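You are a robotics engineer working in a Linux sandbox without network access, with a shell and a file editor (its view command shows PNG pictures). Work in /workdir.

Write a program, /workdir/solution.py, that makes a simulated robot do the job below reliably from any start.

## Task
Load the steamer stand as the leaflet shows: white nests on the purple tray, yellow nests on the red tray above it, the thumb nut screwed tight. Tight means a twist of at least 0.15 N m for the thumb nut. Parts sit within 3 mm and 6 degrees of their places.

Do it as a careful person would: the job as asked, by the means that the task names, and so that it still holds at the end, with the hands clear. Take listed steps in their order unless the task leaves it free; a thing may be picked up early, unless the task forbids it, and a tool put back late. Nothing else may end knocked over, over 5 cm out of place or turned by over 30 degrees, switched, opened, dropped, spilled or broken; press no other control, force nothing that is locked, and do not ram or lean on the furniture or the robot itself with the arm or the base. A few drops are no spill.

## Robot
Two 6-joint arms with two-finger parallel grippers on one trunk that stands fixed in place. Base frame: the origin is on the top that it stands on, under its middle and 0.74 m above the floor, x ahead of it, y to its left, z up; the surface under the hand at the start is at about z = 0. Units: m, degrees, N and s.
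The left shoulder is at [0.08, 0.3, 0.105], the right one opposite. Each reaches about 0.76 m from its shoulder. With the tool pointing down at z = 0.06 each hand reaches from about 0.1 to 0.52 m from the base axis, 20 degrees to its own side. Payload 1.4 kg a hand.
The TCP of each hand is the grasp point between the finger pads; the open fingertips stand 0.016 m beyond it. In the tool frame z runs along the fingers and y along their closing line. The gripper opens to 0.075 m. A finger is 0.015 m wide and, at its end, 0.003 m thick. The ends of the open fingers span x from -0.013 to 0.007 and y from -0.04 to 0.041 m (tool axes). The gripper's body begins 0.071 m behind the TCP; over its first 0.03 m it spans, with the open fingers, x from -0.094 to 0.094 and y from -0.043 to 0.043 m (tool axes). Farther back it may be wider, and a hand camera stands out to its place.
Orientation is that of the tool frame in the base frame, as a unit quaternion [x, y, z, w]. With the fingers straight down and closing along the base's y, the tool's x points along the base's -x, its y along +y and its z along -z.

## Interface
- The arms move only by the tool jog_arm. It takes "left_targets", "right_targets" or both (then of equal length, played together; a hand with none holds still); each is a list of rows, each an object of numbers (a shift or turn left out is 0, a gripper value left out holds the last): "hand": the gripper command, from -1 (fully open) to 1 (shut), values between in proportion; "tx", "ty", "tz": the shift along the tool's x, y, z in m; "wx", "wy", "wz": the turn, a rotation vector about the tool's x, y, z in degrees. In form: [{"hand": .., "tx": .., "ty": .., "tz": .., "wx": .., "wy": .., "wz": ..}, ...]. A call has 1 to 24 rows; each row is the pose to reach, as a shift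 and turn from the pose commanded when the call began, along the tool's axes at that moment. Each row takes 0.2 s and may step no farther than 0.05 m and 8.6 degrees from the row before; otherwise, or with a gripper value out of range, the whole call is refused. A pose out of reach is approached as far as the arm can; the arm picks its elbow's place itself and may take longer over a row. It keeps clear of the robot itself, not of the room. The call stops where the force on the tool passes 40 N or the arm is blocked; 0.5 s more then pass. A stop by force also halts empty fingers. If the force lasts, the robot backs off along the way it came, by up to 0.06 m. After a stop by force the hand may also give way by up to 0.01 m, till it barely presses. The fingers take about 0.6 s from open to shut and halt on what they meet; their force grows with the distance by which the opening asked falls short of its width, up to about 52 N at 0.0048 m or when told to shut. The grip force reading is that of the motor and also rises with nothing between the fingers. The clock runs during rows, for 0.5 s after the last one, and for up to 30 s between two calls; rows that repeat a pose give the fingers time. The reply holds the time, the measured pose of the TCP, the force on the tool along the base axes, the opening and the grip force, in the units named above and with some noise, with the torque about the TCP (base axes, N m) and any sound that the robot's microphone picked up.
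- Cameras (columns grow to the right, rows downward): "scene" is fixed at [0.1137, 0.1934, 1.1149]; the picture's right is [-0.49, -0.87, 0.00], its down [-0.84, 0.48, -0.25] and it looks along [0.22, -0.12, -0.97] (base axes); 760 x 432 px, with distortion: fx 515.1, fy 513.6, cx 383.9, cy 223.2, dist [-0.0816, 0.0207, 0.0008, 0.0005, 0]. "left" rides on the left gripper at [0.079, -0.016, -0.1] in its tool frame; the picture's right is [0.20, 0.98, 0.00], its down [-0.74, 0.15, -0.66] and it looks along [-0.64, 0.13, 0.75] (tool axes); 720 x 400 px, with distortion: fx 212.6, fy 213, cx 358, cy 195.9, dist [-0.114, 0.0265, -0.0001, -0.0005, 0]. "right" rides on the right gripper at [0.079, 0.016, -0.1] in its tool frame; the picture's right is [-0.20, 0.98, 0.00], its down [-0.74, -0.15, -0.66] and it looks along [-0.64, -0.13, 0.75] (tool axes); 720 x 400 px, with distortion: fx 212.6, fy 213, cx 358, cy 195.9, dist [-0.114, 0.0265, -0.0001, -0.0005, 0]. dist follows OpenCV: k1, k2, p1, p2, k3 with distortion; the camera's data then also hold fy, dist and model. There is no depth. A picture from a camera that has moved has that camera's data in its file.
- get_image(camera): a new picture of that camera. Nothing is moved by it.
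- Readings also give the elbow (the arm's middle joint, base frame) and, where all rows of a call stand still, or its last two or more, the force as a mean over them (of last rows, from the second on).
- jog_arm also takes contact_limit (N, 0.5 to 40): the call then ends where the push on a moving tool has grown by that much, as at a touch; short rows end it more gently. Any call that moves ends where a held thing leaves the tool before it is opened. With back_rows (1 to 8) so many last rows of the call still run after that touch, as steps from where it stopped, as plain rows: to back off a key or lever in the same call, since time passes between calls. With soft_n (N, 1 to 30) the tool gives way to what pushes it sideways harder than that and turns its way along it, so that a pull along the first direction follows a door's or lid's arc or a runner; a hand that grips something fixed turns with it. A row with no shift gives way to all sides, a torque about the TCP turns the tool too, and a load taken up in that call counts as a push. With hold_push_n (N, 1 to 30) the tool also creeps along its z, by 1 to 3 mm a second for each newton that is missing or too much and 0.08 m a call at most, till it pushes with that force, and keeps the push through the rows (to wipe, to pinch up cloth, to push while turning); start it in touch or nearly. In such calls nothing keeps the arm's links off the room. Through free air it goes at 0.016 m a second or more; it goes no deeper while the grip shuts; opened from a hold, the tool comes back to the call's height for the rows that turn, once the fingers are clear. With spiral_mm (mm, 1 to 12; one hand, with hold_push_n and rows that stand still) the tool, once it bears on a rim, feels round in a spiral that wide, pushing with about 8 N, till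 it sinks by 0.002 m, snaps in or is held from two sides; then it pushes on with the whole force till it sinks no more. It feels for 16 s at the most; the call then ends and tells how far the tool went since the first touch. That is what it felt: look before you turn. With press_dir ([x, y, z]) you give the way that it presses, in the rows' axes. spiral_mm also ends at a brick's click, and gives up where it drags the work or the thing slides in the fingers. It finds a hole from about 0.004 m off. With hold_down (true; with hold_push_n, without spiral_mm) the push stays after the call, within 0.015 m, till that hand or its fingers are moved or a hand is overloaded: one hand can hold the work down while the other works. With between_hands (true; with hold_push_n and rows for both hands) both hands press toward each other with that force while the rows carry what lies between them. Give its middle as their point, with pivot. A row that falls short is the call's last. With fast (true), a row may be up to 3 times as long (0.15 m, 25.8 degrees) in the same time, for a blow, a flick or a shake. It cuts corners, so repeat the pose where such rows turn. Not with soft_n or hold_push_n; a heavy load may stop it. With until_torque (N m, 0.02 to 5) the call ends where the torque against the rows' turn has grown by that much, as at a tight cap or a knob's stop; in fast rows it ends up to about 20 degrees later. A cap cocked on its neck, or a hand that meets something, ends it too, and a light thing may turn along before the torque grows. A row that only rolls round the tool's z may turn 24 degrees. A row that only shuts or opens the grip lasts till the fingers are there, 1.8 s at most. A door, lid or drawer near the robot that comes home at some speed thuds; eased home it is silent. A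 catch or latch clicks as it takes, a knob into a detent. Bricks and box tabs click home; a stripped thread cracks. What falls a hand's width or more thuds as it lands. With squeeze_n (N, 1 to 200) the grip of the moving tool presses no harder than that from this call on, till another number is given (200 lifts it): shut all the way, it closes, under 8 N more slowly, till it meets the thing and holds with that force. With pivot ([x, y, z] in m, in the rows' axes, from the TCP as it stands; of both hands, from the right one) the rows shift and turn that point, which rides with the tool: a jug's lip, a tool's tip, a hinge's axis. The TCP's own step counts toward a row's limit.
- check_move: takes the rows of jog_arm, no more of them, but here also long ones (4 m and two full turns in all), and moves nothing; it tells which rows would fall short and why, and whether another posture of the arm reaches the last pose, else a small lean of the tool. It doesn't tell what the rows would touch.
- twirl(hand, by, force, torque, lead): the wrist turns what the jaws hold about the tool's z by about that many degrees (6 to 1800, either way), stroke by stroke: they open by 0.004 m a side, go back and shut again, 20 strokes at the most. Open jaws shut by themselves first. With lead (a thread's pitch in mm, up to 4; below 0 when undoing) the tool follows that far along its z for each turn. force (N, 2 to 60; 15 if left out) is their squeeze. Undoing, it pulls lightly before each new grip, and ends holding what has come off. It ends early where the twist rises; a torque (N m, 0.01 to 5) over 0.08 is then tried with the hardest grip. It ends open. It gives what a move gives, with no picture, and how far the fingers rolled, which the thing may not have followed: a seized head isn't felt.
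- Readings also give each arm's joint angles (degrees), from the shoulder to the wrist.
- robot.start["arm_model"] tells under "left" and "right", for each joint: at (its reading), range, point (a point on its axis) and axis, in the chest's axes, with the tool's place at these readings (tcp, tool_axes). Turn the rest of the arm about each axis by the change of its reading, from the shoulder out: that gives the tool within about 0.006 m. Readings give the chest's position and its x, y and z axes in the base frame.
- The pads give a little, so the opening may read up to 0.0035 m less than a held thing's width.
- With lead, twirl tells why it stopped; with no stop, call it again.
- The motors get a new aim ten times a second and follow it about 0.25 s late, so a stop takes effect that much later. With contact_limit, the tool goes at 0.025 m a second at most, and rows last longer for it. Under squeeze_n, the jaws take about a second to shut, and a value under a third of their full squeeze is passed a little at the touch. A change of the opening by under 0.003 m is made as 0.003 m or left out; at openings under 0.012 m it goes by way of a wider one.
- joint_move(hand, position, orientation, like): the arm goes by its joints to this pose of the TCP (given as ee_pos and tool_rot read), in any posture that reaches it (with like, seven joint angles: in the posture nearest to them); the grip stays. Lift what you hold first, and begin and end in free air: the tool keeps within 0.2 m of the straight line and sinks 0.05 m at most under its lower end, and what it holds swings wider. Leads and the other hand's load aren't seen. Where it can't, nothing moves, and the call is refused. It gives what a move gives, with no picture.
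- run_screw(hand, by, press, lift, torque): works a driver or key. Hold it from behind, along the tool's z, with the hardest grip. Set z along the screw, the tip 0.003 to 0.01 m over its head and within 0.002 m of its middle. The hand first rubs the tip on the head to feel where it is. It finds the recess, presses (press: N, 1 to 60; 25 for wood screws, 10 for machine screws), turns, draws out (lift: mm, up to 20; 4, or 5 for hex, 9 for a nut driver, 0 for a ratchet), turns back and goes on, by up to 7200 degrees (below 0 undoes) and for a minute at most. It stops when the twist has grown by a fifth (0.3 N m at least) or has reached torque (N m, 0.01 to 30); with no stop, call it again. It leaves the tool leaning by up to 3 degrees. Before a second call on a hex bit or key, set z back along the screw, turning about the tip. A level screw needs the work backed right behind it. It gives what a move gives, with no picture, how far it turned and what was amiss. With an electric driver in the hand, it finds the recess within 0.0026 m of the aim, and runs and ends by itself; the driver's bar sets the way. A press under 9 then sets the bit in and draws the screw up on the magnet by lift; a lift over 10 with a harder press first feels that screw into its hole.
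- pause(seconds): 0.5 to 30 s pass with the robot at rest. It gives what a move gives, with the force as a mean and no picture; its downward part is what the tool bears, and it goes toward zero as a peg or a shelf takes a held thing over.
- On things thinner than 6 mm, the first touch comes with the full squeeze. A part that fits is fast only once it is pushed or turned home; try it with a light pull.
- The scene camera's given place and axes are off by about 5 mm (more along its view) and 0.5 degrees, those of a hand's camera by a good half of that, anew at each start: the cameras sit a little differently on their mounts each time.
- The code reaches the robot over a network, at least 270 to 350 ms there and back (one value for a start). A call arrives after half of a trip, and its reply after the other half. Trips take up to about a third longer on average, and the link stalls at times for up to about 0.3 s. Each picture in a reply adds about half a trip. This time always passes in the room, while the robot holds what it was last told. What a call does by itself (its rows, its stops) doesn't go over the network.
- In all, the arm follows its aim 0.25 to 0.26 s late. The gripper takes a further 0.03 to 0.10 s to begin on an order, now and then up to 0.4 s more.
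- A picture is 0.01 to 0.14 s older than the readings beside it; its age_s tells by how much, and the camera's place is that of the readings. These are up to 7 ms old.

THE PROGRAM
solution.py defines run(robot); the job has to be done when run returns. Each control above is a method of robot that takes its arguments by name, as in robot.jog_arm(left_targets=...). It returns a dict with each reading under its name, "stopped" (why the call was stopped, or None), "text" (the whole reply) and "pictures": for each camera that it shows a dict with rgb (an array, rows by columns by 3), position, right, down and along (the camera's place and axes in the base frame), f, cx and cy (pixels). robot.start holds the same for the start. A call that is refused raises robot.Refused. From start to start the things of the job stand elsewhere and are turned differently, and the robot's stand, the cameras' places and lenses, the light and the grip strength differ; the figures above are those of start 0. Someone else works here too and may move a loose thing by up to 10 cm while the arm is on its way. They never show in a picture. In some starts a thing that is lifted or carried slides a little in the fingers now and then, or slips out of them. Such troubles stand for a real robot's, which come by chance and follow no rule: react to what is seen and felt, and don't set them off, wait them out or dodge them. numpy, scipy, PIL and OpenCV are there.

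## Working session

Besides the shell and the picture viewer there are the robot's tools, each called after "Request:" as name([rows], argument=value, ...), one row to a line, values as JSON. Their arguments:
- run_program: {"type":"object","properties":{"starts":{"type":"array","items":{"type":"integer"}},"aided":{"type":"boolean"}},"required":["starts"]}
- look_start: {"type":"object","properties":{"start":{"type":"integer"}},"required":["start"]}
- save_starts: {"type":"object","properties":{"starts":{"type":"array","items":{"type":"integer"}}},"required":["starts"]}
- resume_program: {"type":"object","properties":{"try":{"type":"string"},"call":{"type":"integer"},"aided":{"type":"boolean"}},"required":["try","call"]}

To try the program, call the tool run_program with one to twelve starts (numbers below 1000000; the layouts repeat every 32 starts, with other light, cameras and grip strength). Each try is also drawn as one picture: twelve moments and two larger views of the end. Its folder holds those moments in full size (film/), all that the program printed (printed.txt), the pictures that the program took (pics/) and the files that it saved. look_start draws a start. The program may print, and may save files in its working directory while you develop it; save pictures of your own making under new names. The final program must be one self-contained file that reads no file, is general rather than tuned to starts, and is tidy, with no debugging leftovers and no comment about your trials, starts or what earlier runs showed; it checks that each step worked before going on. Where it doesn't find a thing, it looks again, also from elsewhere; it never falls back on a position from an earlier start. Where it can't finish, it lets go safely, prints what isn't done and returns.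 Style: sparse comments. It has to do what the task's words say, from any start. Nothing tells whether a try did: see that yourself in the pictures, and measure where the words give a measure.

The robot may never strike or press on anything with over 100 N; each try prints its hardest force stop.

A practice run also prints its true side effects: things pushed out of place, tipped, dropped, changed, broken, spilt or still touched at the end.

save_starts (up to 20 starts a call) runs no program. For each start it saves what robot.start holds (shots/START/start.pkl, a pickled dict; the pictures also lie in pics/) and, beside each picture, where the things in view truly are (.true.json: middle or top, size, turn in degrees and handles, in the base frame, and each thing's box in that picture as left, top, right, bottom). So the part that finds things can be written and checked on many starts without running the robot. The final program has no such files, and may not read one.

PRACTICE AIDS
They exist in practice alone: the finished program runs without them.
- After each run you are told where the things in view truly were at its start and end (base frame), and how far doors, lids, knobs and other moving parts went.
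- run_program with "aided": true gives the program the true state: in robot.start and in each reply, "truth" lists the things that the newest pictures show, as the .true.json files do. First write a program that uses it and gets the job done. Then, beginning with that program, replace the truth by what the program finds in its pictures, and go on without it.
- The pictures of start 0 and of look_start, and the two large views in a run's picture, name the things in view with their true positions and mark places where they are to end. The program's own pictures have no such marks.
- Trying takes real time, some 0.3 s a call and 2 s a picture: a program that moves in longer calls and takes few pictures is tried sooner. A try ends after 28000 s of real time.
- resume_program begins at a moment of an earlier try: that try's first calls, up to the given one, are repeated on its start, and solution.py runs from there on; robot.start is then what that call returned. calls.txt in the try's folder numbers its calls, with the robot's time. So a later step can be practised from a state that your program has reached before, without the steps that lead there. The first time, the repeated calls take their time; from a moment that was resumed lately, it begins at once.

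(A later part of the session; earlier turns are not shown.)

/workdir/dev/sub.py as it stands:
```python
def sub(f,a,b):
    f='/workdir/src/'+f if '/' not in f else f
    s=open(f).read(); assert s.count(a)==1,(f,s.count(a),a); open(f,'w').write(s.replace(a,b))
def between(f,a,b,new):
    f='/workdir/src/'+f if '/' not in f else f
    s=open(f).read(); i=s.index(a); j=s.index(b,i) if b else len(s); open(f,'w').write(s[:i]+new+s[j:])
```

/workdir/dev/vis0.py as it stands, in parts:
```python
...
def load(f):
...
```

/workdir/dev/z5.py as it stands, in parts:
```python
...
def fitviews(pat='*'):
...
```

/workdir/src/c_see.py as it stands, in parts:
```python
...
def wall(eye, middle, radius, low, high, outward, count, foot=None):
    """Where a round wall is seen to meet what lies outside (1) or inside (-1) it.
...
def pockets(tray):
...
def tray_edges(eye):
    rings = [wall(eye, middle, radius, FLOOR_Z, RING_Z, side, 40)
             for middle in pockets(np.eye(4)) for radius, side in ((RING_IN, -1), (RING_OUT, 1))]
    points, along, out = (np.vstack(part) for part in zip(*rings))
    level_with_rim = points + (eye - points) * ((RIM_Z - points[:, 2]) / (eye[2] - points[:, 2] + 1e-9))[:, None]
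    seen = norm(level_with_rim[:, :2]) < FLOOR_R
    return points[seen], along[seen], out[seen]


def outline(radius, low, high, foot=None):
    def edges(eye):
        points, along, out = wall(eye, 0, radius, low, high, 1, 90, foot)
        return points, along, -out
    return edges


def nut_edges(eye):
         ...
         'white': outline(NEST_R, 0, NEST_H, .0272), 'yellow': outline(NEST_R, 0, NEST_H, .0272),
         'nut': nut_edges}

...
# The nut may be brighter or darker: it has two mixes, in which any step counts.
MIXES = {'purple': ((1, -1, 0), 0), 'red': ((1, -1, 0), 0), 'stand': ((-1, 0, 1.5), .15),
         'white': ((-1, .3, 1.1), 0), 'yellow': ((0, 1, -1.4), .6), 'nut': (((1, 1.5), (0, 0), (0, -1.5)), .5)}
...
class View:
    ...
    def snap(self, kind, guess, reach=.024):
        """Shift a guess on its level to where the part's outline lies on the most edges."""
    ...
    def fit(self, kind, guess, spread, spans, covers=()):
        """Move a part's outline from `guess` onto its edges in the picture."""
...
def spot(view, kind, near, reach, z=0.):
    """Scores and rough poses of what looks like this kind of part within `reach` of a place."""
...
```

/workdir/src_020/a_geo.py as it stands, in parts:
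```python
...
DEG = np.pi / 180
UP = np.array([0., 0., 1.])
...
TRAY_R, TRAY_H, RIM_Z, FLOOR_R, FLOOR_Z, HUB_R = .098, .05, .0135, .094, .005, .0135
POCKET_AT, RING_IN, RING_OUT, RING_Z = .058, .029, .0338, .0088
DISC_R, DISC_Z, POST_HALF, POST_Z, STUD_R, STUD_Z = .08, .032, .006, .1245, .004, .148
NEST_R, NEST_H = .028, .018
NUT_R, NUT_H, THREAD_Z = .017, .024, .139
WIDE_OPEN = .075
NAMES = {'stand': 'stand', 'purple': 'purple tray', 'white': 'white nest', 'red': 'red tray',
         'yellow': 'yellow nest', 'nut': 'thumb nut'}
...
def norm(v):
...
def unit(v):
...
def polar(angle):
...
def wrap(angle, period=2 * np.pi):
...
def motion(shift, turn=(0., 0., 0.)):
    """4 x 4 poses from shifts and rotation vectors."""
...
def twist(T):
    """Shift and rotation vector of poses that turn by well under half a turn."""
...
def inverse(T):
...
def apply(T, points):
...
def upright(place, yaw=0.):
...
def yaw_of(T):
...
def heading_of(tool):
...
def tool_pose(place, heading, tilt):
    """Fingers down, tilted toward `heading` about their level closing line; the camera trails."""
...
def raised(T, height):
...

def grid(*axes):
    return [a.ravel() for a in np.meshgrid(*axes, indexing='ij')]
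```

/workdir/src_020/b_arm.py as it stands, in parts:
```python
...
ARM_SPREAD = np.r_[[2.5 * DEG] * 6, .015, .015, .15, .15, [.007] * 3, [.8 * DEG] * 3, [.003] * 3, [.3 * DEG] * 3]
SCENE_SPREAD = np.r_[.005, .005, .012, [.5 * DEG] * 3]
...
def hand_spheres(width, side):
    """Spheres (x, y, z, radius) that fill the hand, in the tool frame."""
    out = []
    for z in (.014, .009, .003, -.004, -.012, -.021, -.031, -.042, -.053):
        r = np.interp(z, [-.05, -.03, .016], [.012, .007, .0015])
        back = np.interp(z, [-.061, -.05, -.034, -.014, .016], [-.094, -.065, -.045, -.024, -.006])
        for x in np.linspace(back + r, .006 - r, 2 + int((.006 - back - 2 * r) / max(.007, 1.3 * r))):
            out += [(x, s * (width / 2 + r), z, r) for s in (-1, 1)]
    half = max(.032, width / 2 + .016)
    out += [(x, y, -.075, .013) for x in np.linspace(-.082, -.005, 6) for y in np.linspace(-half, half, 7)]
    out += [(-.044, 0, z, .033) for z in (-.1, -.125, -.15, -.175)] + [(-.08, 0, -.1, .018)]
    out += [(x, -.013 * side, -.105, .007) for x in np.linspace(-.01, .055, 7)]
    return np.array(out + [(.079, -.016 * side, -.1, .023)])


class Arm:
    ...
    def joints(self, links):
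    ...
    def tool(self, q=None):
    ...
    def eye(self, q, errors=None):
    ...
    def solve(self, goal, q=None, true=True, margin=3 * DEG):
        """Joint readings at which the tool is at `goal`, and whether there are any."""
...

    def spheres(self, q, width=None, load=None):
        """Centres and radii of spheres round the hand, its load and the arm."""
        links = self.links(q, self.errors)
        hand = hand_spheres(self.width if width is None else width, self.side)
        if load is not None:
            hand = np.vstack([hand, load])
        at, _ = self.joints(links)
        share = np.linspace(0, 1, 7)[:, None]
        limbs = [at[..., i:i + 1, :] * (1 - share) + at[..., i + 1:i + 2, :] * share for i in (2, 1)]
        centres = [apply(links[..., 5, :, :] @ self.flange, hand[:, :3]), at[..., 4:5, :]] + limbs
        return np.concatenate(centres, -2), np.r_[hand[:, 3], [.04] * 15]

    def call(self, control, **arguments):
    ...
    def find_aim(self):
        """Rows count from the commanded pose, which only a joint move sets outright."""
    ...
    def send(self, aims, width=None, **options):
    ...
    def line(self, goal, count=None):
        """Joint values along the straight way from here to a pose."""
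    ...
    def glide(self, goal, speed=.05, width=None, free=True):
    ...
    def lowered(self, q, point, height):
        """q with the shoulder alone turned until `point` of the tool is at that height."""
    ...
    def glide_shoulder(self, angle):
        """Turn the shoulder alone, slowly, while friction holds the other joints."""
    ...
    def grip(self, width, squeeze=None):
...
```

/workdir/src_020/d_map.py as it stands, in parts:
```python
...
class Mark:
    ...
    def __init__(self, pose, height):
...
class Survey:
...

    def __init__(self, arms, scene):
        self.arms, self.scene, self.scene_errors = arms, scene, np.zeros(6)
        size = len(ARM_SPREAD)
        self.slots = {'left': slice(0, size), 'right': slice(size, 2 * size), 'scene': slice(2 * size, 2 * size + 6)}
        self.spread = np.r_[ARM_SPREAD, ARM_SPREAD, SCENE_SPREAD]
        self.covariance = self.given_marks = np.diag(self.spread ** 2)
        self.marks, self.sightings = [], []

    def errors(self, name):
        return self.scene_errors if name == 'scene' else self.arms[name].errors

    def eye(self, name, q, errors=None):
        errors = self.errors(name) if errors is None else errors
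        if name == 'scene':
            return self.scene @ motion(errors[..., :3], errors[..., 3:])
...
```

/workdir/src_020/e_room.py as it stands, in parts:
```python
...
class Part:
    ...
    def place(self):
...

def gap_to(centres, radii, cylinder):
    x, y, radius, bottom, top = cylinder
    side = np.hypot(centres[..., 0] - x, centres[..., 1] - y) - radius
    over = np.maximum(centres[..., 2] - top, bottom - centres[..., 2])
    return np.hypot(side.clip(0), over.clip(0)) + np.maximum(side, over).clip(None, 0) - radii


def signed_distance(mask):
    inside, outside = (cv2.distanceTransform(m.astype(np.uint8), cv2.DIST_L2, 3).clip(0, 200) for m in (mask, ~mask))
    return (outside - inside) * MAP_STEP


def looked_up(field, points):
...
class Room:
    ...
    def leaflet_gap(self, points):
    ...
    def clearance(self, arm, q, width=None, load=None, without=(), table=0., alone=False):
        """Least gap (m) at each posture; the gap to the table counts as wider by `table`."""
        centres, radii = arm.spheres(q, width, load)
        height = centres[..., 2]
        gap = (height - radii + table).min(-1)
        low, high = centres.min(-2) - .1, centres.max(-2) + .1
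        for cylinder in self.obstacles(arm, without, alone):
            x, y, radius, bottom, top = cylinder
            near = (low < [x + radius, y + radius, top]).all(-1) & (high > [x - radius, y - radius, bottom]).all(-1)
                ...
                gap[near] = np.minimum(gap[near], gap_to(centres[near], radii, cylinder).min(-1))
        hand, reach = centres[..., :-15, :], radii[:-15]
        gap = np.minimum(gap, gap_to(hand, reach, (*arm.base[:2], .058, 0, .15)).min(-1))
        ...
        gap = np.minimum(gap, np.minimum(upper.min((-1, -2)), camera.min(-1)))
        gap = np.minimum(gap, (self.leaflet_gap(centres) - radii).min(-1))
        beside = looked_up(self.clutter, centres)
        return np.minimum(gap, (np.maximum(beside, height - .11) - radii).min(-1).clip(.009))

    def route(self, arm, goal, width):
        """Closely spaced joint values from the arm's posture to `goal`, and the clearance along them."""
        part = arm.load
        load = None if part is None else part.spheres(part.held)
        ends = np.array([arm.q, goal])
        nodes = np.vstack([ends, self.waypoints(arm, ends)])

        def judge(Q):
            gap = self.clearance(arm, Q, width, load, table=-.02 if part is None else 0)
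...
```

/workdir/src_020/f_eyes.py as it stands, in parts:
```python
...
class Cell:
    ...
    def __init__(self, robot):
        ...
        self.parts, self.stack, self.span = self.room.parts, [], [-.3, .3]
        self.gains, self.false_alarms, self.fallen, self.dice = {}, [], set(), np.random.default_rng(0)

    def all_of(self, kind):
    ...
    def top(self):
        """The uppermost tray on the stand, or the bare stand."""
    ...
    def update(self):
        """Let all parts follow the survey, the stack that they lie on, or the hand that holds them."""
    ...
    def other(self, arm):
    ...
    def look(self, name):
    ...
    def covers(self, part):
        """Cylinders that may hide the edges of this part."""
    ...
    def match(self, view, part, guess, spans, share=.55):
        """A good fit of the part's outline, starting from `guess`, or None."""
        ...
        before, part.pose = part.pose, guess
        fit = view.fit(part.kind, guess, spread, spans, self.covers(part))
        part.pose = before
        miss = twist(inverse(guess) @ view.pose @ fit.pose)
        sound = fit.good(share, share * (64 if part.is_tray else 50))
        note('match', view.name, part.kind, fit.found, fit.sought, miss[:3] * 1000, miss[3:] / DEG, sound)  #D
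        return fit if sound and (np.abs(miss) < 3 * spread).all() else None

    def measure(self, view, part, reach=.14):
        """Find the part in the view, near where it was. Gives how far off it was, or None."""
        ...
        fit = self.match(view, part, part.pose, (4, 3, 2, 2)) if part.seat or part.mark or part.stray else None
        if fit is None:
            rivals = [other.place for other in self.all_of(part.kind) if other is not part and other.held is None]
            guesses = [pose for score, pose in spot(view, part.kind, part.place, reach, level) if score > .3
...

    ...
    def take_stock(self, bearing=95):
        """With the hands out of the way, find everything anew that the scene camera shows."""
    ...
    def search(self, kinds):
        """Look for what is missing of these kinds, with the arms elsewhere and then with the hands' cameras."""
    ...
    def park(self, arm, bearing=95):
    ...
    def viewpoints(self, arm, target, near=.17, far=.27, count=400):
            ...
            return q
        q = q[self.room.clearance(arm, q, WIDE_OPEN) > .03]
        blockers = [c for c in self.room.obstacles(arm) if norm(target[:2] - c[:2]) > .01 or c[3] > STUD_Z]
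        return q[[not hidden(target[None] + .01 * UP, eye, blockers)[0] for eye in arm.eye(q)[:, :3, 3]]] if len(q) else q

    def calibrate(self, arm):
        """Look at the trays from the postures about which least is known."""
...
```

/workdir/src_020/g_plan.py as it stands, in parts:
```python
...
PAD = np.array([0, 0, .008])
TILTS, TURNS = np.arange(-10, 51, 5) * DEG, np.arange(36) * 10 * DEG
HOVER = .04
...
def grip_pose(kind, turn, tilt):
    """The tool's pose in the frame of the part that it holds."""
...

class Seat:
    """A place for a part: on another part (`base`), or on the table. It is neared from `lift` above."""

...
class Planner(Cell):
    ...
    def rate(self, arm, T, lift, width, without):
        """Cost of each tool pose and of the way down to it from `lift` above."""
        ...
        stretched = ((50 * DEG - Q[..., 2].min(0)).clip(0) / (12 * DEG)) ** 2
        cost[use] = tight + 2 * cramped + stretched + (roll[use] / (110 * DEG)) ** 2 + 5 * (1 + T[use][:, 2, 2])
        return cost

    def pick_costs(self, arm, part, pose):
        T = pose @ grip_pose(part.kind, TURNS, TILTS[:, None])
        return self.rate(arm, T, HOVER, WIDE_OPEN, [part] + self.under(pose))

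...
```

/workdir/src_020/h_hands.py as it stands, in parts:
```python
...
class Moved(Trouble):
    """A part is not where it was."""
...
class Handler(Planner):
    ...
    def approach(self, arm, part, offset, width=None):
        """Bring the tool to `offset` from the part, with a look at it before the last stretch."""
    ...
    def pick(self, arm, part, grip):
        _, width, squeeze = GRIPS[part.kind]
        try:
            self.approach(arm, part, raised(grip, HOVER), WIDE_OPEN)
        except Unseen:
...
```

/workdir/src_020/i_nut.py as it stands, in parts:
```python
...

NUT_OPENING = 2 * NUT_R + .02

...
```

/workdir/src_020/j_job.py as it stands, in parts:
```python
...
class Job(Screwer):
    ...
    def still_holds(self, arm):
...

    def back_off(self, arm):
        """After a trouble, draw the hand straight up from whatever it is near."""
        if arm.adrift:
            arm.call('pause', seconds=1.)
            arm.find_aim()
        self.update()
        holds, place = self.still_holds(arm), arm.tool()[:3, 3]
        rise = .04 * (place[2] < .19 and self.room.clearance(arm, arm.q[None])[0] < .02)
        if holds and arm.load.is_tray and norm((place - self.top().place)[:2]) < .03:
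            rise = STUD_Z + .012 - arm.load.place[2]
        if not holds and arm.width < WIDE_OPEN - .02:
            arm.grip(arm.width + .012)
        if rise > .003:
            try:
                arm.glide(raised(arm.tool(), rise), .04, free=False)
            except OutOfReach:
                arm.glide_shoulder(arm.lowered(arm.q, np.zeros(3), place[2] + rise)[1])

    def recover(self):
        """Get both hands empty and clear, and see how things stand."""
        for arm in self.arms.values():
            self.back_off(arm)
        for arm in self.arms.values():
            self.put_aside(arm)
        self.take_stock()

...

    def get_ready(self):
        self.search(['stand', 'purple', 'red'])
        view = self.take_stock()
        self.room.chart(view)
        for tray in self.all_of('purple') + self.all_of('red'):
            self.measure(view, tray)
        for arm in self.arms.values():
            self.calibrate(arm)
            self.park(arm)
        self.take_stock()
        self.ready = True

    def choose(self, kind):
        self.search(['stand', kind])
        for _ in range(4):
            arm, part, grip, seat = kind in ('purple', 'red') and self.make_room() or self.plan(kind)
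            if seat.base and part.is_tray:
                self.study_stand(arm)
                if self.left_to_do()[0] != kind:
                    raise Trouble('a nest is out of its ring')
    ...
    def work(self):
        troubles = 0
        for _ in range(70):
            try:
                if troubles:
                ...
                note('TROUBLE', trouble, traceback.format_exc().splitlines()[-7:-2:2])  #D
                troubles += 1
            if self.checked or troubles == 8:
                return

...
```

```bash
cd /workdir && cat > /tmp/e1.py <<'E'
exec(open('/workdir/dev/sub.py').read())
between('c_see.py','def tray_edges(eye):','def outline','''def tray_edges(eye):
    rings = [wall(eye, middle, radius, FLOOR_Z, RING_Z, side, 40)
             for middle in pockets(np.eye(4)) for radius, side in ((RING_IN, -1), (RING_OUT, 1))]
    points, along, out = (np.vstack(part) for part in zip(*rings))
    level_with_rim = points + (eye - points) * ((RIM_Z - points[:, 2]) / (eye[2] - points[:, 2] + 1e-9))[:, None]
    seen = norm(level_with_rim[:, :2]) < FLOOR_R
    rim = wall(eye, 0, FLOOR_R - .0005, FLOOR_Z, RIM_Z - .0012, -1, 60)
    return [np.vstack([ring[seen], round_it]) for ring, round_it in zip((points, along, out), rim)]


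''')
E
python /tmp/e1.py; cat > /tmp/t.py <<'E'
exec(open('/workdir/dev/z5.py').read())
R=[];N=[]
for n,v,fits,tr in fitviews():
    for kind,g,sp,spans,cov,pose,found,sought,who,vp in fits:
        if kind not in ('purple','red') or sought==0: continue
        v.pose=vp; f=v.fit(kind,g,sp,spans,cov); d=twist(inverse(pose)@vp@f.pose)
        R.append((v.name=='scene',found,found/sought,f.found,f.found/max(1,f.sought),norm(d[:3])*1e3,norm(d[3:])/DEG)); N.append((n,kind,who))
R=np.array(R)
for sc in (0,1):
    a=R[R[:,0]==sc]; good=(a[:,2]>.55)&(a[:,1]>=35); g2=(a[:,4]>.55)&(a[:,3]>=35)
    print(sc,len(a),good.sum(),g2.sum(),(good&~g2).sum(),(~good&g2).sum())
    for c in range(1,7): print('   ',c,np.percentile(a[good,c],[0,5,25,50,75,95,100]))
good=(R[:,2]>.55)&(R[:,1]>=35); g2=(R[:,4]>.55)&(R[:,3]>=35)
for i in np.flatnonzero((good!=g2)|good&(R[:,5]>1.5)): print(N[i],R[i])
E
python /tmp/t.py
```

```text
0 1242 1050 1060 6 16
    1 [ 35.    50.    77.   192.   218.   248.55 286.  ]
    2 [0.56 0.72 0.81 0.86 0.9  0.95 1.  ]
    3 [ 51.   71.   97.  212.  242.  281.1 330. ]
    4 [0.36 0.68 0.77 0.82 0.86 0.93 1.  ]
    5 [0.02 0.06 0.13 0.23 0.43 0.78 3.44]
    6 [0.01 0.02 0.05 0.09 0.17 0.34 2.41]
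1 61 42 42 0 0
    1 [ 80.    93.05  98.25 195.   289.   298.   303.  ]
    2 [0.83 0.83 0.9  0.92 0.93 0.95 0.95]
    3 [ 92.   102.3  152.   222.5  325.   337.85 342.  ]
    4 [0.73 0.74 0.77 0.84 0.88 0.89 0.91]
    5 [ 1.55  3.57  4.43  6.31  8.16  9.45 10.9 ]
    6 [0.03 0.06 0.18 0.27 0.33 0.63 0.84]
('020_start0#8', 'purple', 'match') [  1.   289.     0.91 316.     0.84   4.43   0.1 ]
('020_start0#8', 'red', 'match') [  1.   286.     0.91 303.     0.81   4.44   0.06]
('020_start0#203', 'purple', 'match') [ 0.   34.    0.74 50.    0.77  0.62  0.55]
('020_start0#203', 'purple', 'match') [ 0.   34.    0.74 50.    0.77  0.61  0.54]
('020_start1#8', 'purple', 'match') [  1.   289.     0.94 327.     0.89   5.91   0.06]
('020_start1#8', 'red', 'match') [  1.   294.     0.92 331.     0.88   4.41   0.26]
('020_start1#204', 'purple', 'match') [ 0.   43.    0.6  60.    0.52  0.48  0.19]
('020_start1#244', 'red', 'find_hold') [  0.   210.     0.79 111.     0.36   1.23   1.38]
('020_start1#248', 'red', 'find_hold') [  0.   103.     0.39 184.     0.6    2.04   0.91]
('020_start1#379', 'red', 'match') [  1.   100.     0.92 156.     0.84   3.57   0.68]
('020_start1#394', 'red', 'match') [  1.   101.     0.92 156.     0.87   3.87   0.64]
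('020_start1#412', 'red', 'match') [ 0.   21.    0.95 39.    0.95  0.79  0.5 ]
('020_start1#423', 'red', 'match') [  1.   101.     0.92 152.     0.86   3.62   0.54]
('020_start1#439', 'red', 'match') [ 0.   31.    0.94 54.    0.95  0.55  0.08]
('020_start1#439', 'red', 'match') [ 0.   31.    0.94 54.    0.95  0.55  0.09]
('020_start1#453', 'red', 'match') [ 0.   31.    0.89 50.    0.88  0.25  0.1 ]
('020_start1#581', 'red', 'match') [ 0.   34.    0.94 55.    0.95  0.46  0.24]
('020_start10#8', 'purple', 'match') [  1.   293.     0.92 333.     0.88   4.9    0.18]
('020_start10#8', 'red', 'match') [  1.   277.     0.91 301.     0.84   7.19   0.32]
('020_start15#8', 'purple', 'match') [  1.   298.     0.93 338.     0.89   3.7    0.03]
('020_start15#8', 'red', 'match') [  1.   294.     0.93 335.     0.89   4.1    0.08]
('020_start2#8', 'purple', 'match') [  1.   299.     0.95 335.     0.89   3.02   0.23]
('020_start2#8', 'red', 'match') [  1.   271.     0.94 305.     0.9    4.83   0.1 ]
('020_start21#17', 'red', 'match') [ 1.   80.    0.83 92.    0.75  9.21  0.39]
('020_start21#41', 'red', 'match') [ 1.   91.    0.84 99.    0.74  9.47  0.25]
('020_start21#64', 'red', 'match') [  1.    93.     0.83 102.     0.74   8.84   0.33]
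('020_start21#87', 'red', 'match') [  1.    97.     0.84 108.     0.76   9.13   0.38]
('020_start21#109', 'red', 'match') [  1.   101.     0.83 113.     0.76   9.11   0.3 ]
('020_start21#134', 'red', 'match') [  1.   101.     0.84 114.     0.77   8.29   0.27]
('020_start21#156', 'red', 'match') [  1.   103.     0.84 115.     0.77   8.18   0.26]
('020_start21#179', 'red', 'match') [  1.   101.     0.84 114.     0.77   7.32   0.26]
('020_start4#20', 'red', 'match') [  1.   284.     0.93 311.     0.87   7.55   0.12]
('020_start5#8', 'purple', 'match') [  1.   303.     0.95 338.     0.89   5.13   0.07]
('020_start5#8', 'red', 'match') [  1.   215.     0.92 238.     0.87  10.73   0.1 ]
('020_start5#105', 'purple', 'find_hold') [  0.    99.     0.39 173.     0.57   0.74   1.72]
('020_start6#8', 'purple', 'match') [  1.   268.     0.84 311.     0.82   1.55   0.09]
('020_start6#8', 'red', 'match') [  1.   291.     0.92 334.     0.89   4.29   0.18]
('020_start6#225', 'purple', 'match') [ 0.   50.    0.75 76.    0.7   1.52  0.31]
('020_start6#261', 'red', 'match') [  1.   298.     0.94 342.     0.91   3.75   0.24]
('020_start6#343', 'red', 'match') [  1.   205.     0.95 260.     0.88   5.8    0.46]
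('020_start6#395', 'red', 'match') [ 0.   33.    0.73 55.    0.71  1.32  0.72]
('020_start6#395', 'red', 'match') [ 0.   34.    0.76 55.    0.71  1.37  0.73]
('020_start7#8', 'purple', 'match') [  1.   293.     0.92 330.     0.87   4.62   0.2 ]
('020_start7#8', 'red', 'match') [  1.   281.     0.92 305.     0.84   7.2    0.27]
('020_start7#90', 'purple', 'find_hold') [  0.   168.     0.63 166.     0.54   0.32   0.3 ]
('020_start7#94', 'purple', 'find_hold') [  0.   106.     0.41 219.     0.7    0.49   1.21]
('020_start7#98', 'purple', 'find_hold') [  0.    76.     0.29 176.     0.56   3.22   1.77]
('020_start7#231', 'red', 'find_hold') [  0.   125.     0.51 171.     0.6    3.5    1.65]
('020_start7#235', 'red', 'find_hold') [  0.   212.     0.86 152.     0.53   1.69   1.09]
('020_start7#237', 'red', 'find_hold') [  0.   159.     0.64 126.     0.44   3.44   2.41]
('020_start8#8', 'purple', 'match') [  1.   283.     0.92 319.     0.86   7.37   0.32]
('020_start8#8', 'red', 'match') [  1.   185.     0.93 207.     0.88   8.12   0.41]
('020_start8#105', 'purple', 'find_hold') [  0.    92.     0.34 193.     0.6    1.23   1.31]
('020_start8#229', 'red', 'find_hold') [  0.   224.     0.89 156.     0.54   0.75   0.97]
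('020_start8#372', 'red', 'match') [  1.    99.     0.86 151.     0.73   8.27   0.84]
('020_start9#8', 'purple', 'match') [  1.   291.     0.92 333.     0.88   5.99   0.32]
('020_start9#8', 'red', 'match') [  1.   172.     0.91 191.     0.85  10.9    0.2 ]
('020_start9#236', 'red', 'find_hold') [  0.   103.     0.39 240.     0.78   1.55   1.18]
('020_start9#373', 'red', 'match') [  1.    98.     0.92 154.     0.74   8.84   0.41]
('020_start9#381', 'red', 'match') [  1.    95.     0.9  151.     0.77   6.99   0.26]
('020_start9#396', 'red', 'match') [  1.    95.     0.91 155.     0.77   6.73   0.31]
('020_start9#411', 'red', 'match') [  1.    94.     0.9  152.     0.78   6.15   0.29]
('020_start9#426', 'red', 'match') [  1.    95.     0.91 154.     0.77   6.4    0.35]
('020_start9#441', 'red', 'match') [  1.    97.     0.93 154.     0.79   6.6    0.29]
('020_start9#456', 'red', 'match') [  1.    95.     0.91 153.     0.78   6.22   0.33]
```

```bash
cd /workdir && cat > /tmp/e1.py <<'E'
exec(open('/workdir/dev/sub.py').read())
between('c_see.py','''    rim = wall(eye, 0, FLOOR_R - .0005''','def outline','''    return points[seen], along[seen], out[seen]


def laden_tray_edges(eye):
    """With the rim, for views in which nests hide most of the rings."""
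    rim = wall(eye, 0, FLOOR_R - .0005, FLOOR_Z, RIM_Z - .0012, -1, 60)
    return [np.vstack(parts) for parts in zip(tray_edges(eye), rim)]


''')
sub('c_see.py',"""         'nut': nut_edges}""","""         'nut': nut_edges, 'laden': laden_tray_edges}""")
sub('c_see.py',"""MIXES = {'purple': ((1, -1, 0), 0), 'red': ((1, -1, 0), 0), 'stand'""","""MIXES = {**dict.fromkeys(('purple', 'red', 'laden'), ((1, -1, 0), 0)), 'stand'""")
sub('f_eyes.py','''        fit = view.fit(part.kind, guess, spread, spans, self.covers(part))
        part.pose = before
        miss = twist(inverse(guess) @ view.pose @ fit.pose)
        sound = fit.good(share, share * (64 if part.is_tray else 50))
''','''        fit = view.fit(part.kind, guess, spread, spans, self.covers(part))
        if part.is_tray and part.seat and fit.sought < 50:
            fit = view.fit('laden', guess, spread, spans, self.covers(part))
        part.pose = before
        miss = twist(inverse(guess) @ view.pose @ fit.pose)
        sound = fit.good(share + .07 * (part.kind == 'nut'), share * (64 if part.is_tray else 50))
''')
between('f_eyes.py','''        if fit is None:
            rivals =''','''        if fit is None:
            return None''','''        for guess in [] if fit else self.guesses(view, part, reach, level):
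            fit = self.match(view, part, guess, (3, 2, 2) if view.name == 'scene' else (6, 4, 3, 2, 2))
            if fit:
                break
''')
sub('f_eyes.py','''    def measure(self, view, part, reach=.14):''','''    def guesses(self, view, part, reach, level):
        """Rough poses for a part that may have been moved, the nearest first."""
        rivals = [other.place for other in self.all_of(part.kind) if other is not part and other.held is None]
        poses = [pose for score, pose in spot(view, part.kind, part.place, reach, level) if score > .3]
        poses = sorted(poses, key=lambda pose: norm(pose[:3, 3] - part.place))[:4]
        for pose in poses + [part.pose] * (part.kind == 'nut'):
            turn = wrap(yaw_of(pose) - yaw_of(part.pose), np.pi / 2) if part.is_tray else 0
            guess = upright(pose[:3, 3], yaw_of(part.pose) + turn)
            if part.radius <= NEST_R and view.name != 'scene':
                guess = view.snap(part.kind, guess)
            if all(norm((guess[:3, 3] - rival)[:2]) > part.radius for rival in rivals):
                yield guess

    def measure(self, view, part, reach=.14):''')
# guard model
sub('b_arm.py','''    return np.array(out + [(.079, -.016 * side, -.1, .023)])''','''    return np.array(out + [(.079, -.016 * side, -.1, .016), (.085, -.017 * side, -.114, .021)])''')
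sub('b_arm.py','''        hand = hand_spheres(self.width if width is None else width, self.side)
        if load is not None:
            hand = np.vstack([hand, load])
        at, _''','''        hand = self.hand(width, load)
        at, _''')
sub('b_arm.py','''    def spheres(self, q, width=None, load=None):''','''    def hand(self, width=None, load=None):
        hand = hand_spheres(self.width if width is None else width, self.side)
        return hand if load is None else np.vstack([load, hand])

    def own_gap(self, q, hand, errors=None):
        """Least gap between these spheres of the hand and the arm's own foot, shoulder and links."""
        links = self.links(q, errors)
        at, _ = self.joints(links)
        centres, radii = apply(links[..., 5, :, :] @ self.flange, hand[:, :3]), hand[:, 3]
        foot = norm((np.abs(centres - self.base) - [.052, .052, .055]).clip(0)) - radii
        turret = gap_to(centres, radii, (*self.base[:2], .052, 0, .137))
        forward = unit((at[..., 1:2, :] - self.base) * [1, 1, 0])
        share = np.array([0, .08, .16, .24, .33, .45, .6, .8, 1])[:, None]
        upper = at[..., 1:2, :] * (1 - share) + at[..., 2:3, :] * share + forward * (.018 - .053 * share).clip(0)
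        links = norm(centres[..., ::-2, None, :] - upper[..., None, :, :]) - radii[::-2, None] - .0325
        fore = norm(centres[..., -1:, :] - at[..., 2:3, :] * (1 - share) - at[..., 3:4, :] * share) - .06
        return np.min([np.minimum(foot, turret).min(-1), links.min((-1, -2)), fore.min(-1)], 0)

    def spheres(self, q, width=None, load=None):''')
s=open('/workdir/src/e_room.py').read()
i=s.index('def gap_to('); j=s.index('def signed_distance')
gap=s[i:j]; open('/workdir/src/e_room.py','w').write(s[:i]+s[j:])
sub('a_geo.py','def grid(*axes):',gap+'def grid(*axes):')
between('e_room.py','''        hand, reach = centres[..., :-15, :], radii[:-15]''','''    def route(''','''        gap = np.minimum(gap, (self.leaflet_gap(centres) - radii).min(-1))
        clutter = np.maximum(looked_up(self.clutter, centres), height - .11) - radii
        gap = np.minimum(gap, clutter[..., :-7].min(-1).clip(.009))
        # The arm refuses to come near itself going by its readings, and must not truly touch itself either.
        near = norm(centres[..., :-15, :2] - arm.base[:2]).min(-1) < .2
        if near.any():
            read = arm.own_gap(q[near], arm.hand(width))
            true = arm.own_gap(q[near], arm.hand(width, load), arm.errors) + .005
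            gap[near] = np.minimum(gap[near], np.minimum(read, true))
        return gap

''')
sub('f_eyes.py','''        q = q[self.room.clearance(arm, q, WIDE_OPEN) > .03]
''','''        gap = self.room.clearance(arm, q, WIDE_OPEN)
        q = q[gap > np.clip(.7 * gap.max(), .015, .03)]
''')
E
python /tmp/e1.py; cat > /tmp/t.py <<'E'
exec(open('/workdir/dev/y5.py').read().split('def terms')[0])
print(np.percentile(arm.own_gap(Q,arm.hand(.075))*1e3,[0,5,25,50,75,95,100]))
for kind,r,width,off in (('nut',.078,.05,0),('nut',.078,.05,.005),('nut',.089,.05,0),('yellow',.091,.075,0)):
    print(kind,r,width,off,end=': ')
    for tilt in range(-35,-9,5):
        turns=np.arange(-110,111,10)*DEG
        G=upright(arm.base+[r,0,0])@upright(off*polar(turns))@grip_pose(kind,turns,tilt*DEG)
        q,ok=arm.solve(G,true=False); q2,ok2=arm.solve(raised(G,.04),q,true=False)
        g=np.where(ok&ok2,np.minimum(arm.own_gap(q,arm.hand(width)),arm.own_gap(q2,arm.hand(width))),-99)*1e3; i=g.argmax()
        print(tilt,'%.0f at %.0f;'%(g.max(),turns[i]/DEG),end=' ')
    print()
E
python /tmp/t.py; grep -n "\[:-15\]\|-15\|-7:" src/*.py
```

```text
[[0.   0.   0.06]
 [0.02 0.   0.11]
 [0.14 0.   0.34]
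 [0.39 0.   0.36]
 [0.42 0.   0.29]
 [0.38 0.   0.25]] [ 0.4  25.86 73.66 81.58 89.29  0.81]
[-11.11  -5.92  -2.1   -0.52   2.55  14.28  18.3 ]
nut 0.078 0.05 0: -35 5 at -30; -30 3 at -30; -25 2 at -40; -20 2 at -40; -15 -0 at -40; -10 -2 at -40; 
nut 0.078 0.05 0.005: -35 8 at -30; -30 6 at -40; -25 6 at -40; -20 5 at -40; -15 2 at -50; -10 -2 at -40; 
nut 0.089 0.05 0: -35 14 at -30; -30 13 at -40; -25 13 at -40; -20 12 at -40; -15 8 at -40; -10 5 at -40; 
yellow 0.091 0.075 0: -35 12 at -30; -30 12 at -30; -25 9 at -30; -20 7 at -40; -15 8 at -40; -10 6 at -40; 
src/e_room.py:125:        near = norm(centres[..., :-15, :2] - arm.base[:2]).min(-1) < .2
src/h_hands.py:254:                   for yaw in (0, 4, -4, 9, -9, 15, -15, 22, -22)):
src/j_job.py:137:                note('TROUBLE', trouble, traceback.format_exc().splitlines()[-7:-2:2])  #D
```

```bash
cd /workdir && cat > /tmp/e1.py <<'E'
exec(open('/workdir/dev/sub.py').read())
between('b_arm.py','''        forward = unit((at[..., 1:2, :] - self.base)''','''    def spheres(self''','''        shoulder, elbow, wrist = (at[..., i:i + 1, :] for i in (1, 2, 3))
        front, bend = shoulder + .018 * unit((shoulder - self.base) * [1, 1, 0]), .66 * shoulder + .34 * elbow
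        upper = np.minimum(distance_to(centres, front, bend), distance_to(centres, bend, elbow)) - radii - .032
        fore = distance_to(centres[..., -1:, :], elbow, wrist) - .06
        return np.minimum(np.minimum(foot, turret), np.minimum(upper, fore)).min(-1)

''')
sub('a_geo.py','def gap_to(','''def distance_to(points, a, b):
    share = (((points - a) * (b - a)).sum(-1) / norm(b - a) ** 2).clip(0, 1)
    return norm(points - a - share[..., None] * (b - a))


def gap_to(''')
E
python /tmp/e1.py; python /tmp/t.py | tail -5
```

```text
[-11.11  -5.58  -1.94  -0.41   1.53   6.05  16.52]
nut 0.078 0.05 0: -35 5 at -30; -30 3 at -30; -25 2 at -40; -20 1 at -40; -15 -2 at -40; -10 -5 at -40; 
nut 0.078 0.05 0.005: -35 8 at -30; -30 6 at -40; -25 6 at -40; -20 5 at -40; -15 1 at -40; -10 -2 at -40; 
nut 0.089 0.05 0: -35 14 at -30; -30 13 at -40; -25 13 at -40; -20 11 at -40; -15 8 at -40; -10 4 at -40; 
yellow 0.091 0.075 0: -35 12 at -30; -30 12 at -30; -25 9 at -30; -20 7 at -40; -15 8 at -40; -10 5 at -40; 
```

```bash
cd /workdir && cat > /tmp/e1.py <<'E'
exec(open('/workdir/dev/sub.py').read())
between('g_plan.py','TILTS, TURNS =','class Seat','''TILTS, TURNS = np.arange(-30, 51, 5) * DEG, np.arange(36) * 10 * DEG
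HOVER = .04
# Height of the pads on each kind of part, its width there, the squeeze (N) and the opening to take it.
GRIPS = {**dict.fromkeys(('purple', 'red'), (.042, 2 * HUB_R, 30, WIDE_OPEN)),
         **dict.fromkeys(('white', 'yellow'), (.0152, 2 * NEST_R, 5, WIDE_OPEN)),
         'nut': (.016, 2 * NUT_R, 10, .054)}


def grip_pose(kind, turn, tilt):
    """The tool's pose in the frame of the part that it holds.

    Fingers that point back toward the arm's foot stay short of the part's middle and use their corners.
    """
    short = np.interp(tilt, [-30 * DEG, -15 * DEG], [.009, 0])[..., None] * polar(turn)
    return tool_pose(GRIPS[kind][0] * UP + short, turn, tilt) @ motion(-PAD)


''')
sub('g_plan.py','''        cost[use] = tight + 2 * cramped + stretched + (roll[use] / (110 * DEG)) ** 2 + 5 * (1 + T[use][:, 2, 2])
''','''        fingers = T[use][:, :3, 2]
        slanted = 5 * (1 + fingers[:, 2]) + 6 * (-.18 - (fingers * polar(heading_of(T[use]))).sum(1)).clip(0)
        tried = sum(1.5 * np.exp(-(norm(Q[0] - q) / (20 * DEG)) ** 2) for who, q in self.mishaps if who is arm)
        cost[use] = tight + 2 * cramped + stretched + slanted + tried + (roll[use] / (110 * DEG)) ** 2
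''')
sub('g_plan.py','return self.rate(arm, T, HOVER, WIDE_OPEN, [part]','return self.rate(arm, T, HOVER, GRIPS[part.kind][3], [part]')
sub('f_eyes.py','''        self.gains, self.false_alarms, self.fallen, self.dice = {}, [], set(), np.random.default_rng(0)
''','''        self.false_alarms, self.mishaps, self.fallen = [], [], set()
        self.gains, self.dice = {}, np.random.default_rng(0)
''')
sub('h_hands.py','''        _, width, squeeze = GRIPS[part.kind]
        try:
            self.approach(arm, part, raised(grip, HOVER), WIDE_OPEN)''','''        _, width, squeeze, opening = GRIPS[part.kind]
        try:
            self.approach(arm, part, raised(grip, HOVER), opening)''')
sub('i_nut.py',"NUT_OPENING = 2 * NUT_R + .02","NUT_OPENING = GRIPS['nut'][3]")
between('j_job.py','    def back_off(self, arm):','    def recover','''    def back_off(self, arm):
        """After a trouble, draw the hand up from whatever it is near."""
        if arm.adrift:
            arm.call('pause', seconds=1.)
            arm.aim = arm.q.copy()
        self.update()
        holds, here = self.still_holds(arm), arm.tool()
        rise = .04 * (here[2, 3] < .19 and self.room.clearance(arm, arm.q[None])[0] < .02)
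        if holds and arm.load.is_tray and norm((here[:3, 3] - self.top().place)[:2]) < .03:
            rise = STUD_Z + .012 - arm.load.place[2]
        if not holds and arm.width < WIDE_OPEN - .02:
            arm.grip(arm.width + .012)
        if arm.own_gap(arm.q, arm.hand()) < .02:
            out = polar(heading_of(here))
            out *= np.sign(out @ (here[:3, 3] - arm.base))
            arm.send(arm.line(motion(.025 * out + .02 * UP) @ here, 6)[1:] + arm.aim - arm.q)
        if arm.adrift:
            arm.find_aim()
        if rise > .003:
            try:
                arm.glide(raised(arm.tool(), rise), .04, free=False)
            except OutOfReach:
                arm.glide_shoulder(arm.lowered(arm.q, np.zeros(3), here[2, 3] + rise)[1])

''')
between('j_job.py','    def get_ready(self):','    def choose','''    def get_ready(self):
        """Find the parts and calibrate both arms on the trays, which must stay put meanwhile."""
        self.survey.clear()
        self.search(['stand', 'purple', 'red'])
        view = self.take_stock()
        trays = self.all_of('purple') + self.all_of('red')
        marks = {tray: tray.mark for tray in trays if self.measure(view, tray) is not None}
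        for arm in self.arms.values():
            self.calibrate(arm)
            self.park(arm)
        view = self.look('scene')
        for tray, mark in marks.items():
            off = self.measure(view, tray)
            if off is None or off > .005 or tray.mark is not mark:
                raise Moved(f'the {NAMES[tray.kind]} has moved')
        self.take_stock()
        self.ready = True

''')
sub('j_job.py','''        self.survey.clear()
''','''        self.survey.clear()
        self.parts.clear()
''')
between('d_map.py','    def __init__(self, arms, scene):','    def errors(self','''    def __init__(self, arms, scene):
        self.arms, self.scene, self.scene_errors = arms, scene, np.zeros(6)
        size = len(ARM_SPREAD)
        self.slots = {'left': slice(0, size), 'right': slice(size, 2 * size), 'scene': slice(2 * size, 2 * size + 6)}
        self.spread = np.r_[ARM_SPREAD, ARM_SPREAD, SCENE_SPREAD]
        self.clear()

    def clear(self):
        self.covariance = self.given_marks = np.diag(self.spread ** 2)
        self.marks, self.sightings = [], []
        for name in self.slots:
            self.errors(name)[:] = 0

''')
sub('j_job.py','''                troubles = 0
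                checkpoint''','''                troubles = 0
                self.mishaps.clear()
                checkpoint''')
sub('j_job.py','''                troubles += 1
''','''                troubles += 1
                self.mishaps += [(arm, arm.q) for arm in self.arms.values()] * (not isinstance(trouble, Moved))
''')
E
python /tmp/e1.py; grep -n "TROUBLE\|hold purple\|held\|chosen\|gripped" runs/020_start5/notes.txt | cut -c1-200 | head -70
```

```text
83: 115.7 #51 chosen purple right tilt 40 cost 4.3 [ 0.2  -0.04  0.  ] -> [ 0.31 -0.28  0.03]
98: 133.2 #60 chosen purple right tilt 40 cost 4.3 [ 0.2  -0.04  0.  ] -> [ 0.37 -0.22  0.03]
104: 140.3 #64 chosen white right tilt -5 cost 3.8 [ 0.46 -0.23  0.  ] -> [ 0.26 -0.34  0.  ]
113: 149.2 #68 TROUBLE the white nest is not to be seen ['    ~~~~~~~~~~~~~^^^^^^^^^^^^^^^^^^^^^^^^^^^^^^^^^^^^^^^^^^^', '    return self.confirm(arm, part, .02)', '  File "solution.py", line 1416, in
126: 157.3 #71 chosen purple right tilt 40 cost 4.3 [ 0.21 -0.04  0.  ] -> [ 0.31 -0.28  0.03]
141: 178.9 #81 chosen purple right tilt 35 cost 4.3 [ 0.21 -0.04  0.  ] -> [ 0.37 -0.22  0.03]
146: 183.5 #83 chosen purple right tilt 35 cost 4.3 [0.26 0.02 0.  ] -> [ 0.37 -0.22  0.03]
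161: 200.5 #92 chosen purple right tilt 40 cost 4.3 [0.26 0.02 0.  ] -> [ 0.37 -0.22  0.03]
173: 219.9 #103 gripped purple width 26.0 28.1
174: 222.1 #105 hold purple [194, 99, 40] 261 [ 0.72 -1.61  0.33] [0.08 0.   0.06]
175: 222.1 #105    held TRUE [0.23, -0.016, 0.059] err [26.23 32.73  0.9 ] yaw -99/81 tilt 0 lean 0.4 pad [-0.58  1.64 42.41]
181: 237.7 #110 TROUBLE the stand has moved ['    ~~~~~~~~~~^^^^^^^^^^^^^^^^^^^^^^^^^^^^', '    return self.confirm(arm, part, .007)', '  File "solution.py", line 1418, in confirm']
182: 237.7 #111 hold purple [185, 185, 42] 261 [ 0.19  0.11 -0.21] [0.09 0.09 0.14]
183: 237.7 #111    held TRUE [0.339, -0.25, 0.185] err [26.4  33.17  0.05] yaw -169/11 tilt 0 lean 0.2 pad [-0.84  1.61 42.62]
186: 252.5 #115 hold purple [192, 192, 36] 261 [-0.16 -0.07  0.24] [-0.1  -0.13 -0.15]
187: 252.5 #115    held TRUE [0.193, -0.064, 0.065] err [26.68 32.72  0.85] yaw -110/70 tilt 0 lean 0.2 pad [-0.58  1.6  42.38]
203: 270.5 #123 chosen purple right tilt 35 cost 4.5 [ 0.16 -0.09  0.  ] -> [ 0.31 -0.29  0.03]
218: 288.6 #132 chosen purple right tilt 35 cost 4.6 [ 0.16 -0.09  0.  ] -> [ 0.37 -0.23  0.03]
224: 301.2 #137 chosen purple right tilt 40 cost 4.3 [ 0.22 -0.03  0.  ] -> [ 0.37 -0.23  0.03]
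239: 319.3 #146 chosen purple right tilt 35 cost 4.2 [ 0.22 -0.03  0.  ] -> [ 0.37 -0.23  0.03]
250: 337.9 #156 gripped purple width 26.0 26.8
251: 340.1 #158 hold purple [201, 165, 28] 249 [ 1.37 -1.34  0.22] [-0.03 -0.1   0.04]
252: 340.1 #158    held TRUE [0.19, -0.063, 0.059] err [26.44 33.06  0.81] yaw -110/70 tilt 0 lean 0.3 pad [ 0.03  1.32 41.51]
258: 355.9 #163 TROUBLE the stand has moved ['    ~~~~~~~~~~^^^^^^^^^^^^^^^^^^^^^^^^^^^^', '    return self.confirm(arm, part, .007)', '  File "solution.py", line 1418, in confirm']
259: 355.9 #164 hold purple [184, 184, 36] 248 [ 0.03  0.03 -0.16] [0.11 0.22 0.12]
260: 355.9 #164    held TRUE [0.342, -0.268, 0.183] err [26.24 33.03  0.93] yaw -170/10 tilt 1 lean 0.4 pad [-0.16  1.36 41.67]
263: 372.2 #168 hold purple [53, 59, 46] 255 [-3.53 -0.52 -2.83] [ 0.4   4.47 -2.35]
264: 372.2 #168 TROUBLE the purple tray is not seen in the hand ['           ~~~~~~~~~~~~~^^^^^^^^^^^', '    self.check_hold(arm, self.look(arm.name))', '  File "solution.py", line 1456, in check_hold
265: 372.2 #169 hold purple [42, 53, 40] 254 [-2.31 -0.9  -3.55] [ 0.86  3.94 -2.22]
267: 374.9 #171 hold purple [44, 58, 40] 254 [-2.06 -0.95 -3.69] [ 0.96  4.09 -2.08]
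268: 374.9 #171 TROUBLE the purple tray is not seen in the hand ['           ~~~~~~~~~~~~~^^^^^^^^^^^', '    self.check_hold(arm, self.look(arm.name))', '  File "solution.py", line 1456, in check_hold
269: 374.9 #172 hold purple [56, 58, 36] 255 [-0.41 -0.02 -0.02] [-1.23  3.29  2.03]
271: 377.5 #174 hold purple [54, 53, 42] 255 [ 0.66 -1.58 -0.81] [-1.14  2.81  0.98]
272: 377.5 #174 TROUBLE the purple tray is not seen in the hand ['           ~~~~~~~~~~~~~^^^^^^^^^^^', '    self.check_hold(arm, self.look(arm.name))', '  File "solution.py", line 1456, in check_hold
273: 377.5 #175 hold purple [53, 39, 45] 255 [ 1.18 -1.78 -1.18] [-1.27  2.84  0.67]
275: 380.1 #177 hold purple [53, 52, 47] 254 [ 0.79 -1.53 -0.97] [-1.53  2.69  0.3 ]
276: 380.1 #177 TROUBLE the purple tray is not seen in the hand ['           ~~~~~~~~~~~~~^^^^^^^^^^^', '    self.check_hold(arm, self.look(arm.name))', '  File "solution.py", line 1456, in check_hold
277: 380.1 #178 hold purple [53, 47, 43] 256 [ 0.89 -1.61 -0.86] [-1.46  2.84  0.71]
279: 382.8 #180 hold purple [52, 44, 40] 253 [-2.09 -0.32  1.34] [-1.88  3.51  1.44]
280: 382.8 #180 TROUBLE the purple tray is not seen in the hand ['           ~~~~~~~~~~~~~^^^^^^^^^^^', '    self.check_hold(arm, self.look(arm.name))', '  File "solution.py", line 1456, in check_hold
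281: 382.8 #181 hold purple [46, 40, 48] 253 [-0.11 -1.29 -0.17] [-1.12  2.63  1.11]
283: 385.4 #183 hold purple [55, 45, 38] 253 [ 1.12 -1.33 -0.91] [-1.25  2.2   0.75]
```

```bash
cd /workdir && python - <<'E'
import pickle,numpy as np
st,log=pickle.load(open('runs/020_start5/log.pkl','rb'))
for n in range(163,172):
    name,k,r=log[n-1]
    t=[(t['name'][:8],t['centre'],t.get('tilt'),t['yaw']) for t in r.get('truth') or [] if t['name'].startswith(('purple l','steamer stand'))]
    print(n,name,r.get('t'),r.get('right_ee_pos'),r.get('right_ft_force'),r.get('right_width'),r.get('stopped'),t)
E
python dev/pics.py 020_start5:164,168,171; grep -h "^.*hold " runs/020_start*/notes.txt | awk '{print}' | python -c "
import sys,re,numpy as np
for l in sys.stdin:
    m=re.findall(r'\[([^\]]*)\]',l)
    d=np.array(m[1].split(),float); a=np.array(m[2].split(),float)
    if np.linalg.norm(d)>3 or np.linalg.norm(a)>2.5: print(l.strip())
" | head -40
```

```text
163 get_image None None None None None [('steamer ', [0.343, -0.268, 0.074], 0, -81.0), ('purple l', [0.342, -0.268, 0.183], 1, -170.0)]
164 get_image None None None None None [('steamer ', [0.343, -0.268, 0.074], 0, -81.0), ('purple l', [0.342, -0.268, 0.183], 1, -170.0)]
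165 jog_arm 362.1 [0.3401, -0.2687, 0.2044] [-0.3, 0.8, -0.2] 0.026 None [('steamer ', [0.343, -0.268, 0.074], 0, -81.0), ('purple l', [0.342, -0.268, 0.183], 1, -170.0)]
166 jog_arm 367.2 [0.3401, -0.2688, 0.2044] [-0.1, 1.1, -0.4] 0.026 None [('steamer ', [0.343, -0.268, 0.074], 0, -81.0), ('purple l', [0.342, -0.268, 0.183], 1, -170.0)]
167 jog_arm 372.2 [0.1926, -0.0718, 0.0864] [-0.1, 0.6, -1.0] 0.026 None [('steamer ', [0.343, -0.268, 0.074], 0, -81.0), ('purple l', [0.189, -0.07, 0.064], 15, -116.0)]
168 get_image None None None None None [('steamer ', [0.343, -0.268, 0.074], 0, -81.0), ('purple l', [0.189, -0.07, 0.064], 15, -116.0)]
169 get_image None None None None None [('steamer ', [0.343, -0.268, 0.074], 0, -81.0), ('purple l', [0.189, -0.07, 0.064], 15, -116.0)]
170 jog_arm 374.9 [0.1929, -0.0715, 0.0868] [-0.7, 0.7, -1.3] 0.026 None [('steamer ', [0.343, -0.268, 0.074], 0, -81.0), ('purple l', [0.189, -0.069, 0.064], 15, -116.0)]
171 get_image None None None None None [('steamer ', [0.343, -0.268, 0.074], 0, -81.0), ('purple l', [0.189, -0.069, 0.064], 15, -116.0)]
222.2 #102 hold purple [189, 189, 47] 266 [-2.54 -1.6   0.2 ] [-2.05  3.14 -3.73]
222.1 #101 hold purple [194, 196, 39] 277 [-0.92  0.38 -0.06] [ 0.06  0.48 -3.89]
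843.1 #408 hold nut [57, 28, 23] 73 [-4.76 -2.04  0.75] [-1.17  5.01 -0.01]
851.6 #413 hold nut [58, 27, 24] 86 [ 8.36  2.39 -1.78] [ 0.65  2.04 -0.  ]
906.3 #435 hold nut [44, 39, 48] 78 [1.21 0.02 0.89] [ 3.7  -1.04 -0.  ]
365.5 #169 hold white [60, 22, 22] 67 [0.04 1.1  2.82] [ 0.03  0.05 -0.  ]
714.3 #348 hold yellow [61, 61, 26] 66 [0.08 1.28 2.88] [0.06 0.04 0.  ]
152.1 #66 hold yellow [65, 66, 66] 71 [-0.01  0.21 -3.18] [-0.03  0.11  0.  ]
215.9 #99 hold purple [181, 181, 66] 239 [-0.06  0.19 -1.97] [ 0.02 -0.07 -4.1 ]
249.6 #118 hold purple [199, 197, 34] 262 [-0.04  0.02 -0.  ] [-0.07 -0.32  2.56]
372.2 #168 hold purple [53, 59, 46] 255 [-3.53 -0.52 -2.83] [ 0.4   4.47 -2.35]
372.2 #169 hold purple [42, 53, 40] 254 [-2.31 -0.9  -3.55] [ 0.86  3.94 -2.22]
374.9 #171 hold purple [44, 58, 40] 254 [-2.06 -0.95 -3.69] [ 0.96  4.09 -2.08]
374.9 #172 hold purple [56, 58, 36] 255 [-0.41 -0.02 -0.02] [-1.23  3.29  2.03]
377.5 #174 hold purple [54, 53, 42] 255 [ 0.66 -1.58 -0.81] [-1.14  2.81  0.98]
377.5 #175 hold purple [53, 39, 45] 255 [ 1.18 -1.78 -1.18] [-1.27  2.84  0.67]
380.1 #177 hold purple [53, 52, 47] 254 [ 0.79 -1.53 -0.97] [-1.53  2.69  0.3 ]
380.1 #178 hold purple [53, 47, 43] 256 [ 0.89 -1.61 -0.86] [-1.46  2.84  0.71]
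382.8 #180 hold purple [52, 44, 40] 253 [-2.09 -0.32  1.34] [-1.88  3.51  1.44]
382.8 #181 hold purple [46, 40, 48] 253 [-0.11 -1.29 -0.17] [-1.12  2.63  1.11]
385.4 #183 hold purple [55, 45, 38] 253 [ 1.12 -1.33 -0.91] [-1.25  2.2   0.75]
186.9 #87 hold purple [198, 199, 69] 267 [-1.14  0.03 -0.01] [-0.02  1.59 -2.05]
377.0 #187 hold white [33, 40, 29] 63 [ 2.36  0.99 -5.66] [ 9.46  5.62 -0.03]
386.4 #191 hold white [29, 16, 20] 34 [-0.88  0.36  2.5 ] [ 0.71 -7.31  0.  ]
452.8 #226 hold red [201, 201, 201] 246 [ 0.05  0.28 -0.24] [ 0.16 -0.3   2.66]
684.5 #355 hold yellow [64, 64, 64] 70 [-0.19 -1.44 -3.67] [ 0.02 -0.14 -0.  ]
700.2 #360 hold yellow [33, 37, 40] 74 [ 0.01  1.6  -9.17] [-0.02  0.02 -0.  ]
216.6 #96 hold purple [197, 128, 38] 258 [ 0.82 -0.23 -0.12] [-0.23 -0.9   2.84]
227.5 #99 hold purple [196, 118, 39] 274 [-1.18 -0.81 -0.03] [-0.53  0.86 -3.63]
340.2 #170 hold white [23, 21, 24] 71 [-0.02 -0.7  -2.93] [ 0.04 -0.02  0.  ]
340.2 #170 hold white [49, 50, 50] 68 [-3.98  0.48  2.08] [-0.48  3.77 -0.01]
990.6 #474 hold nut [47, 46, 36] 73 [ 0.13  0.85 -1.59] [-4.25 -3.55  0.  ]
```

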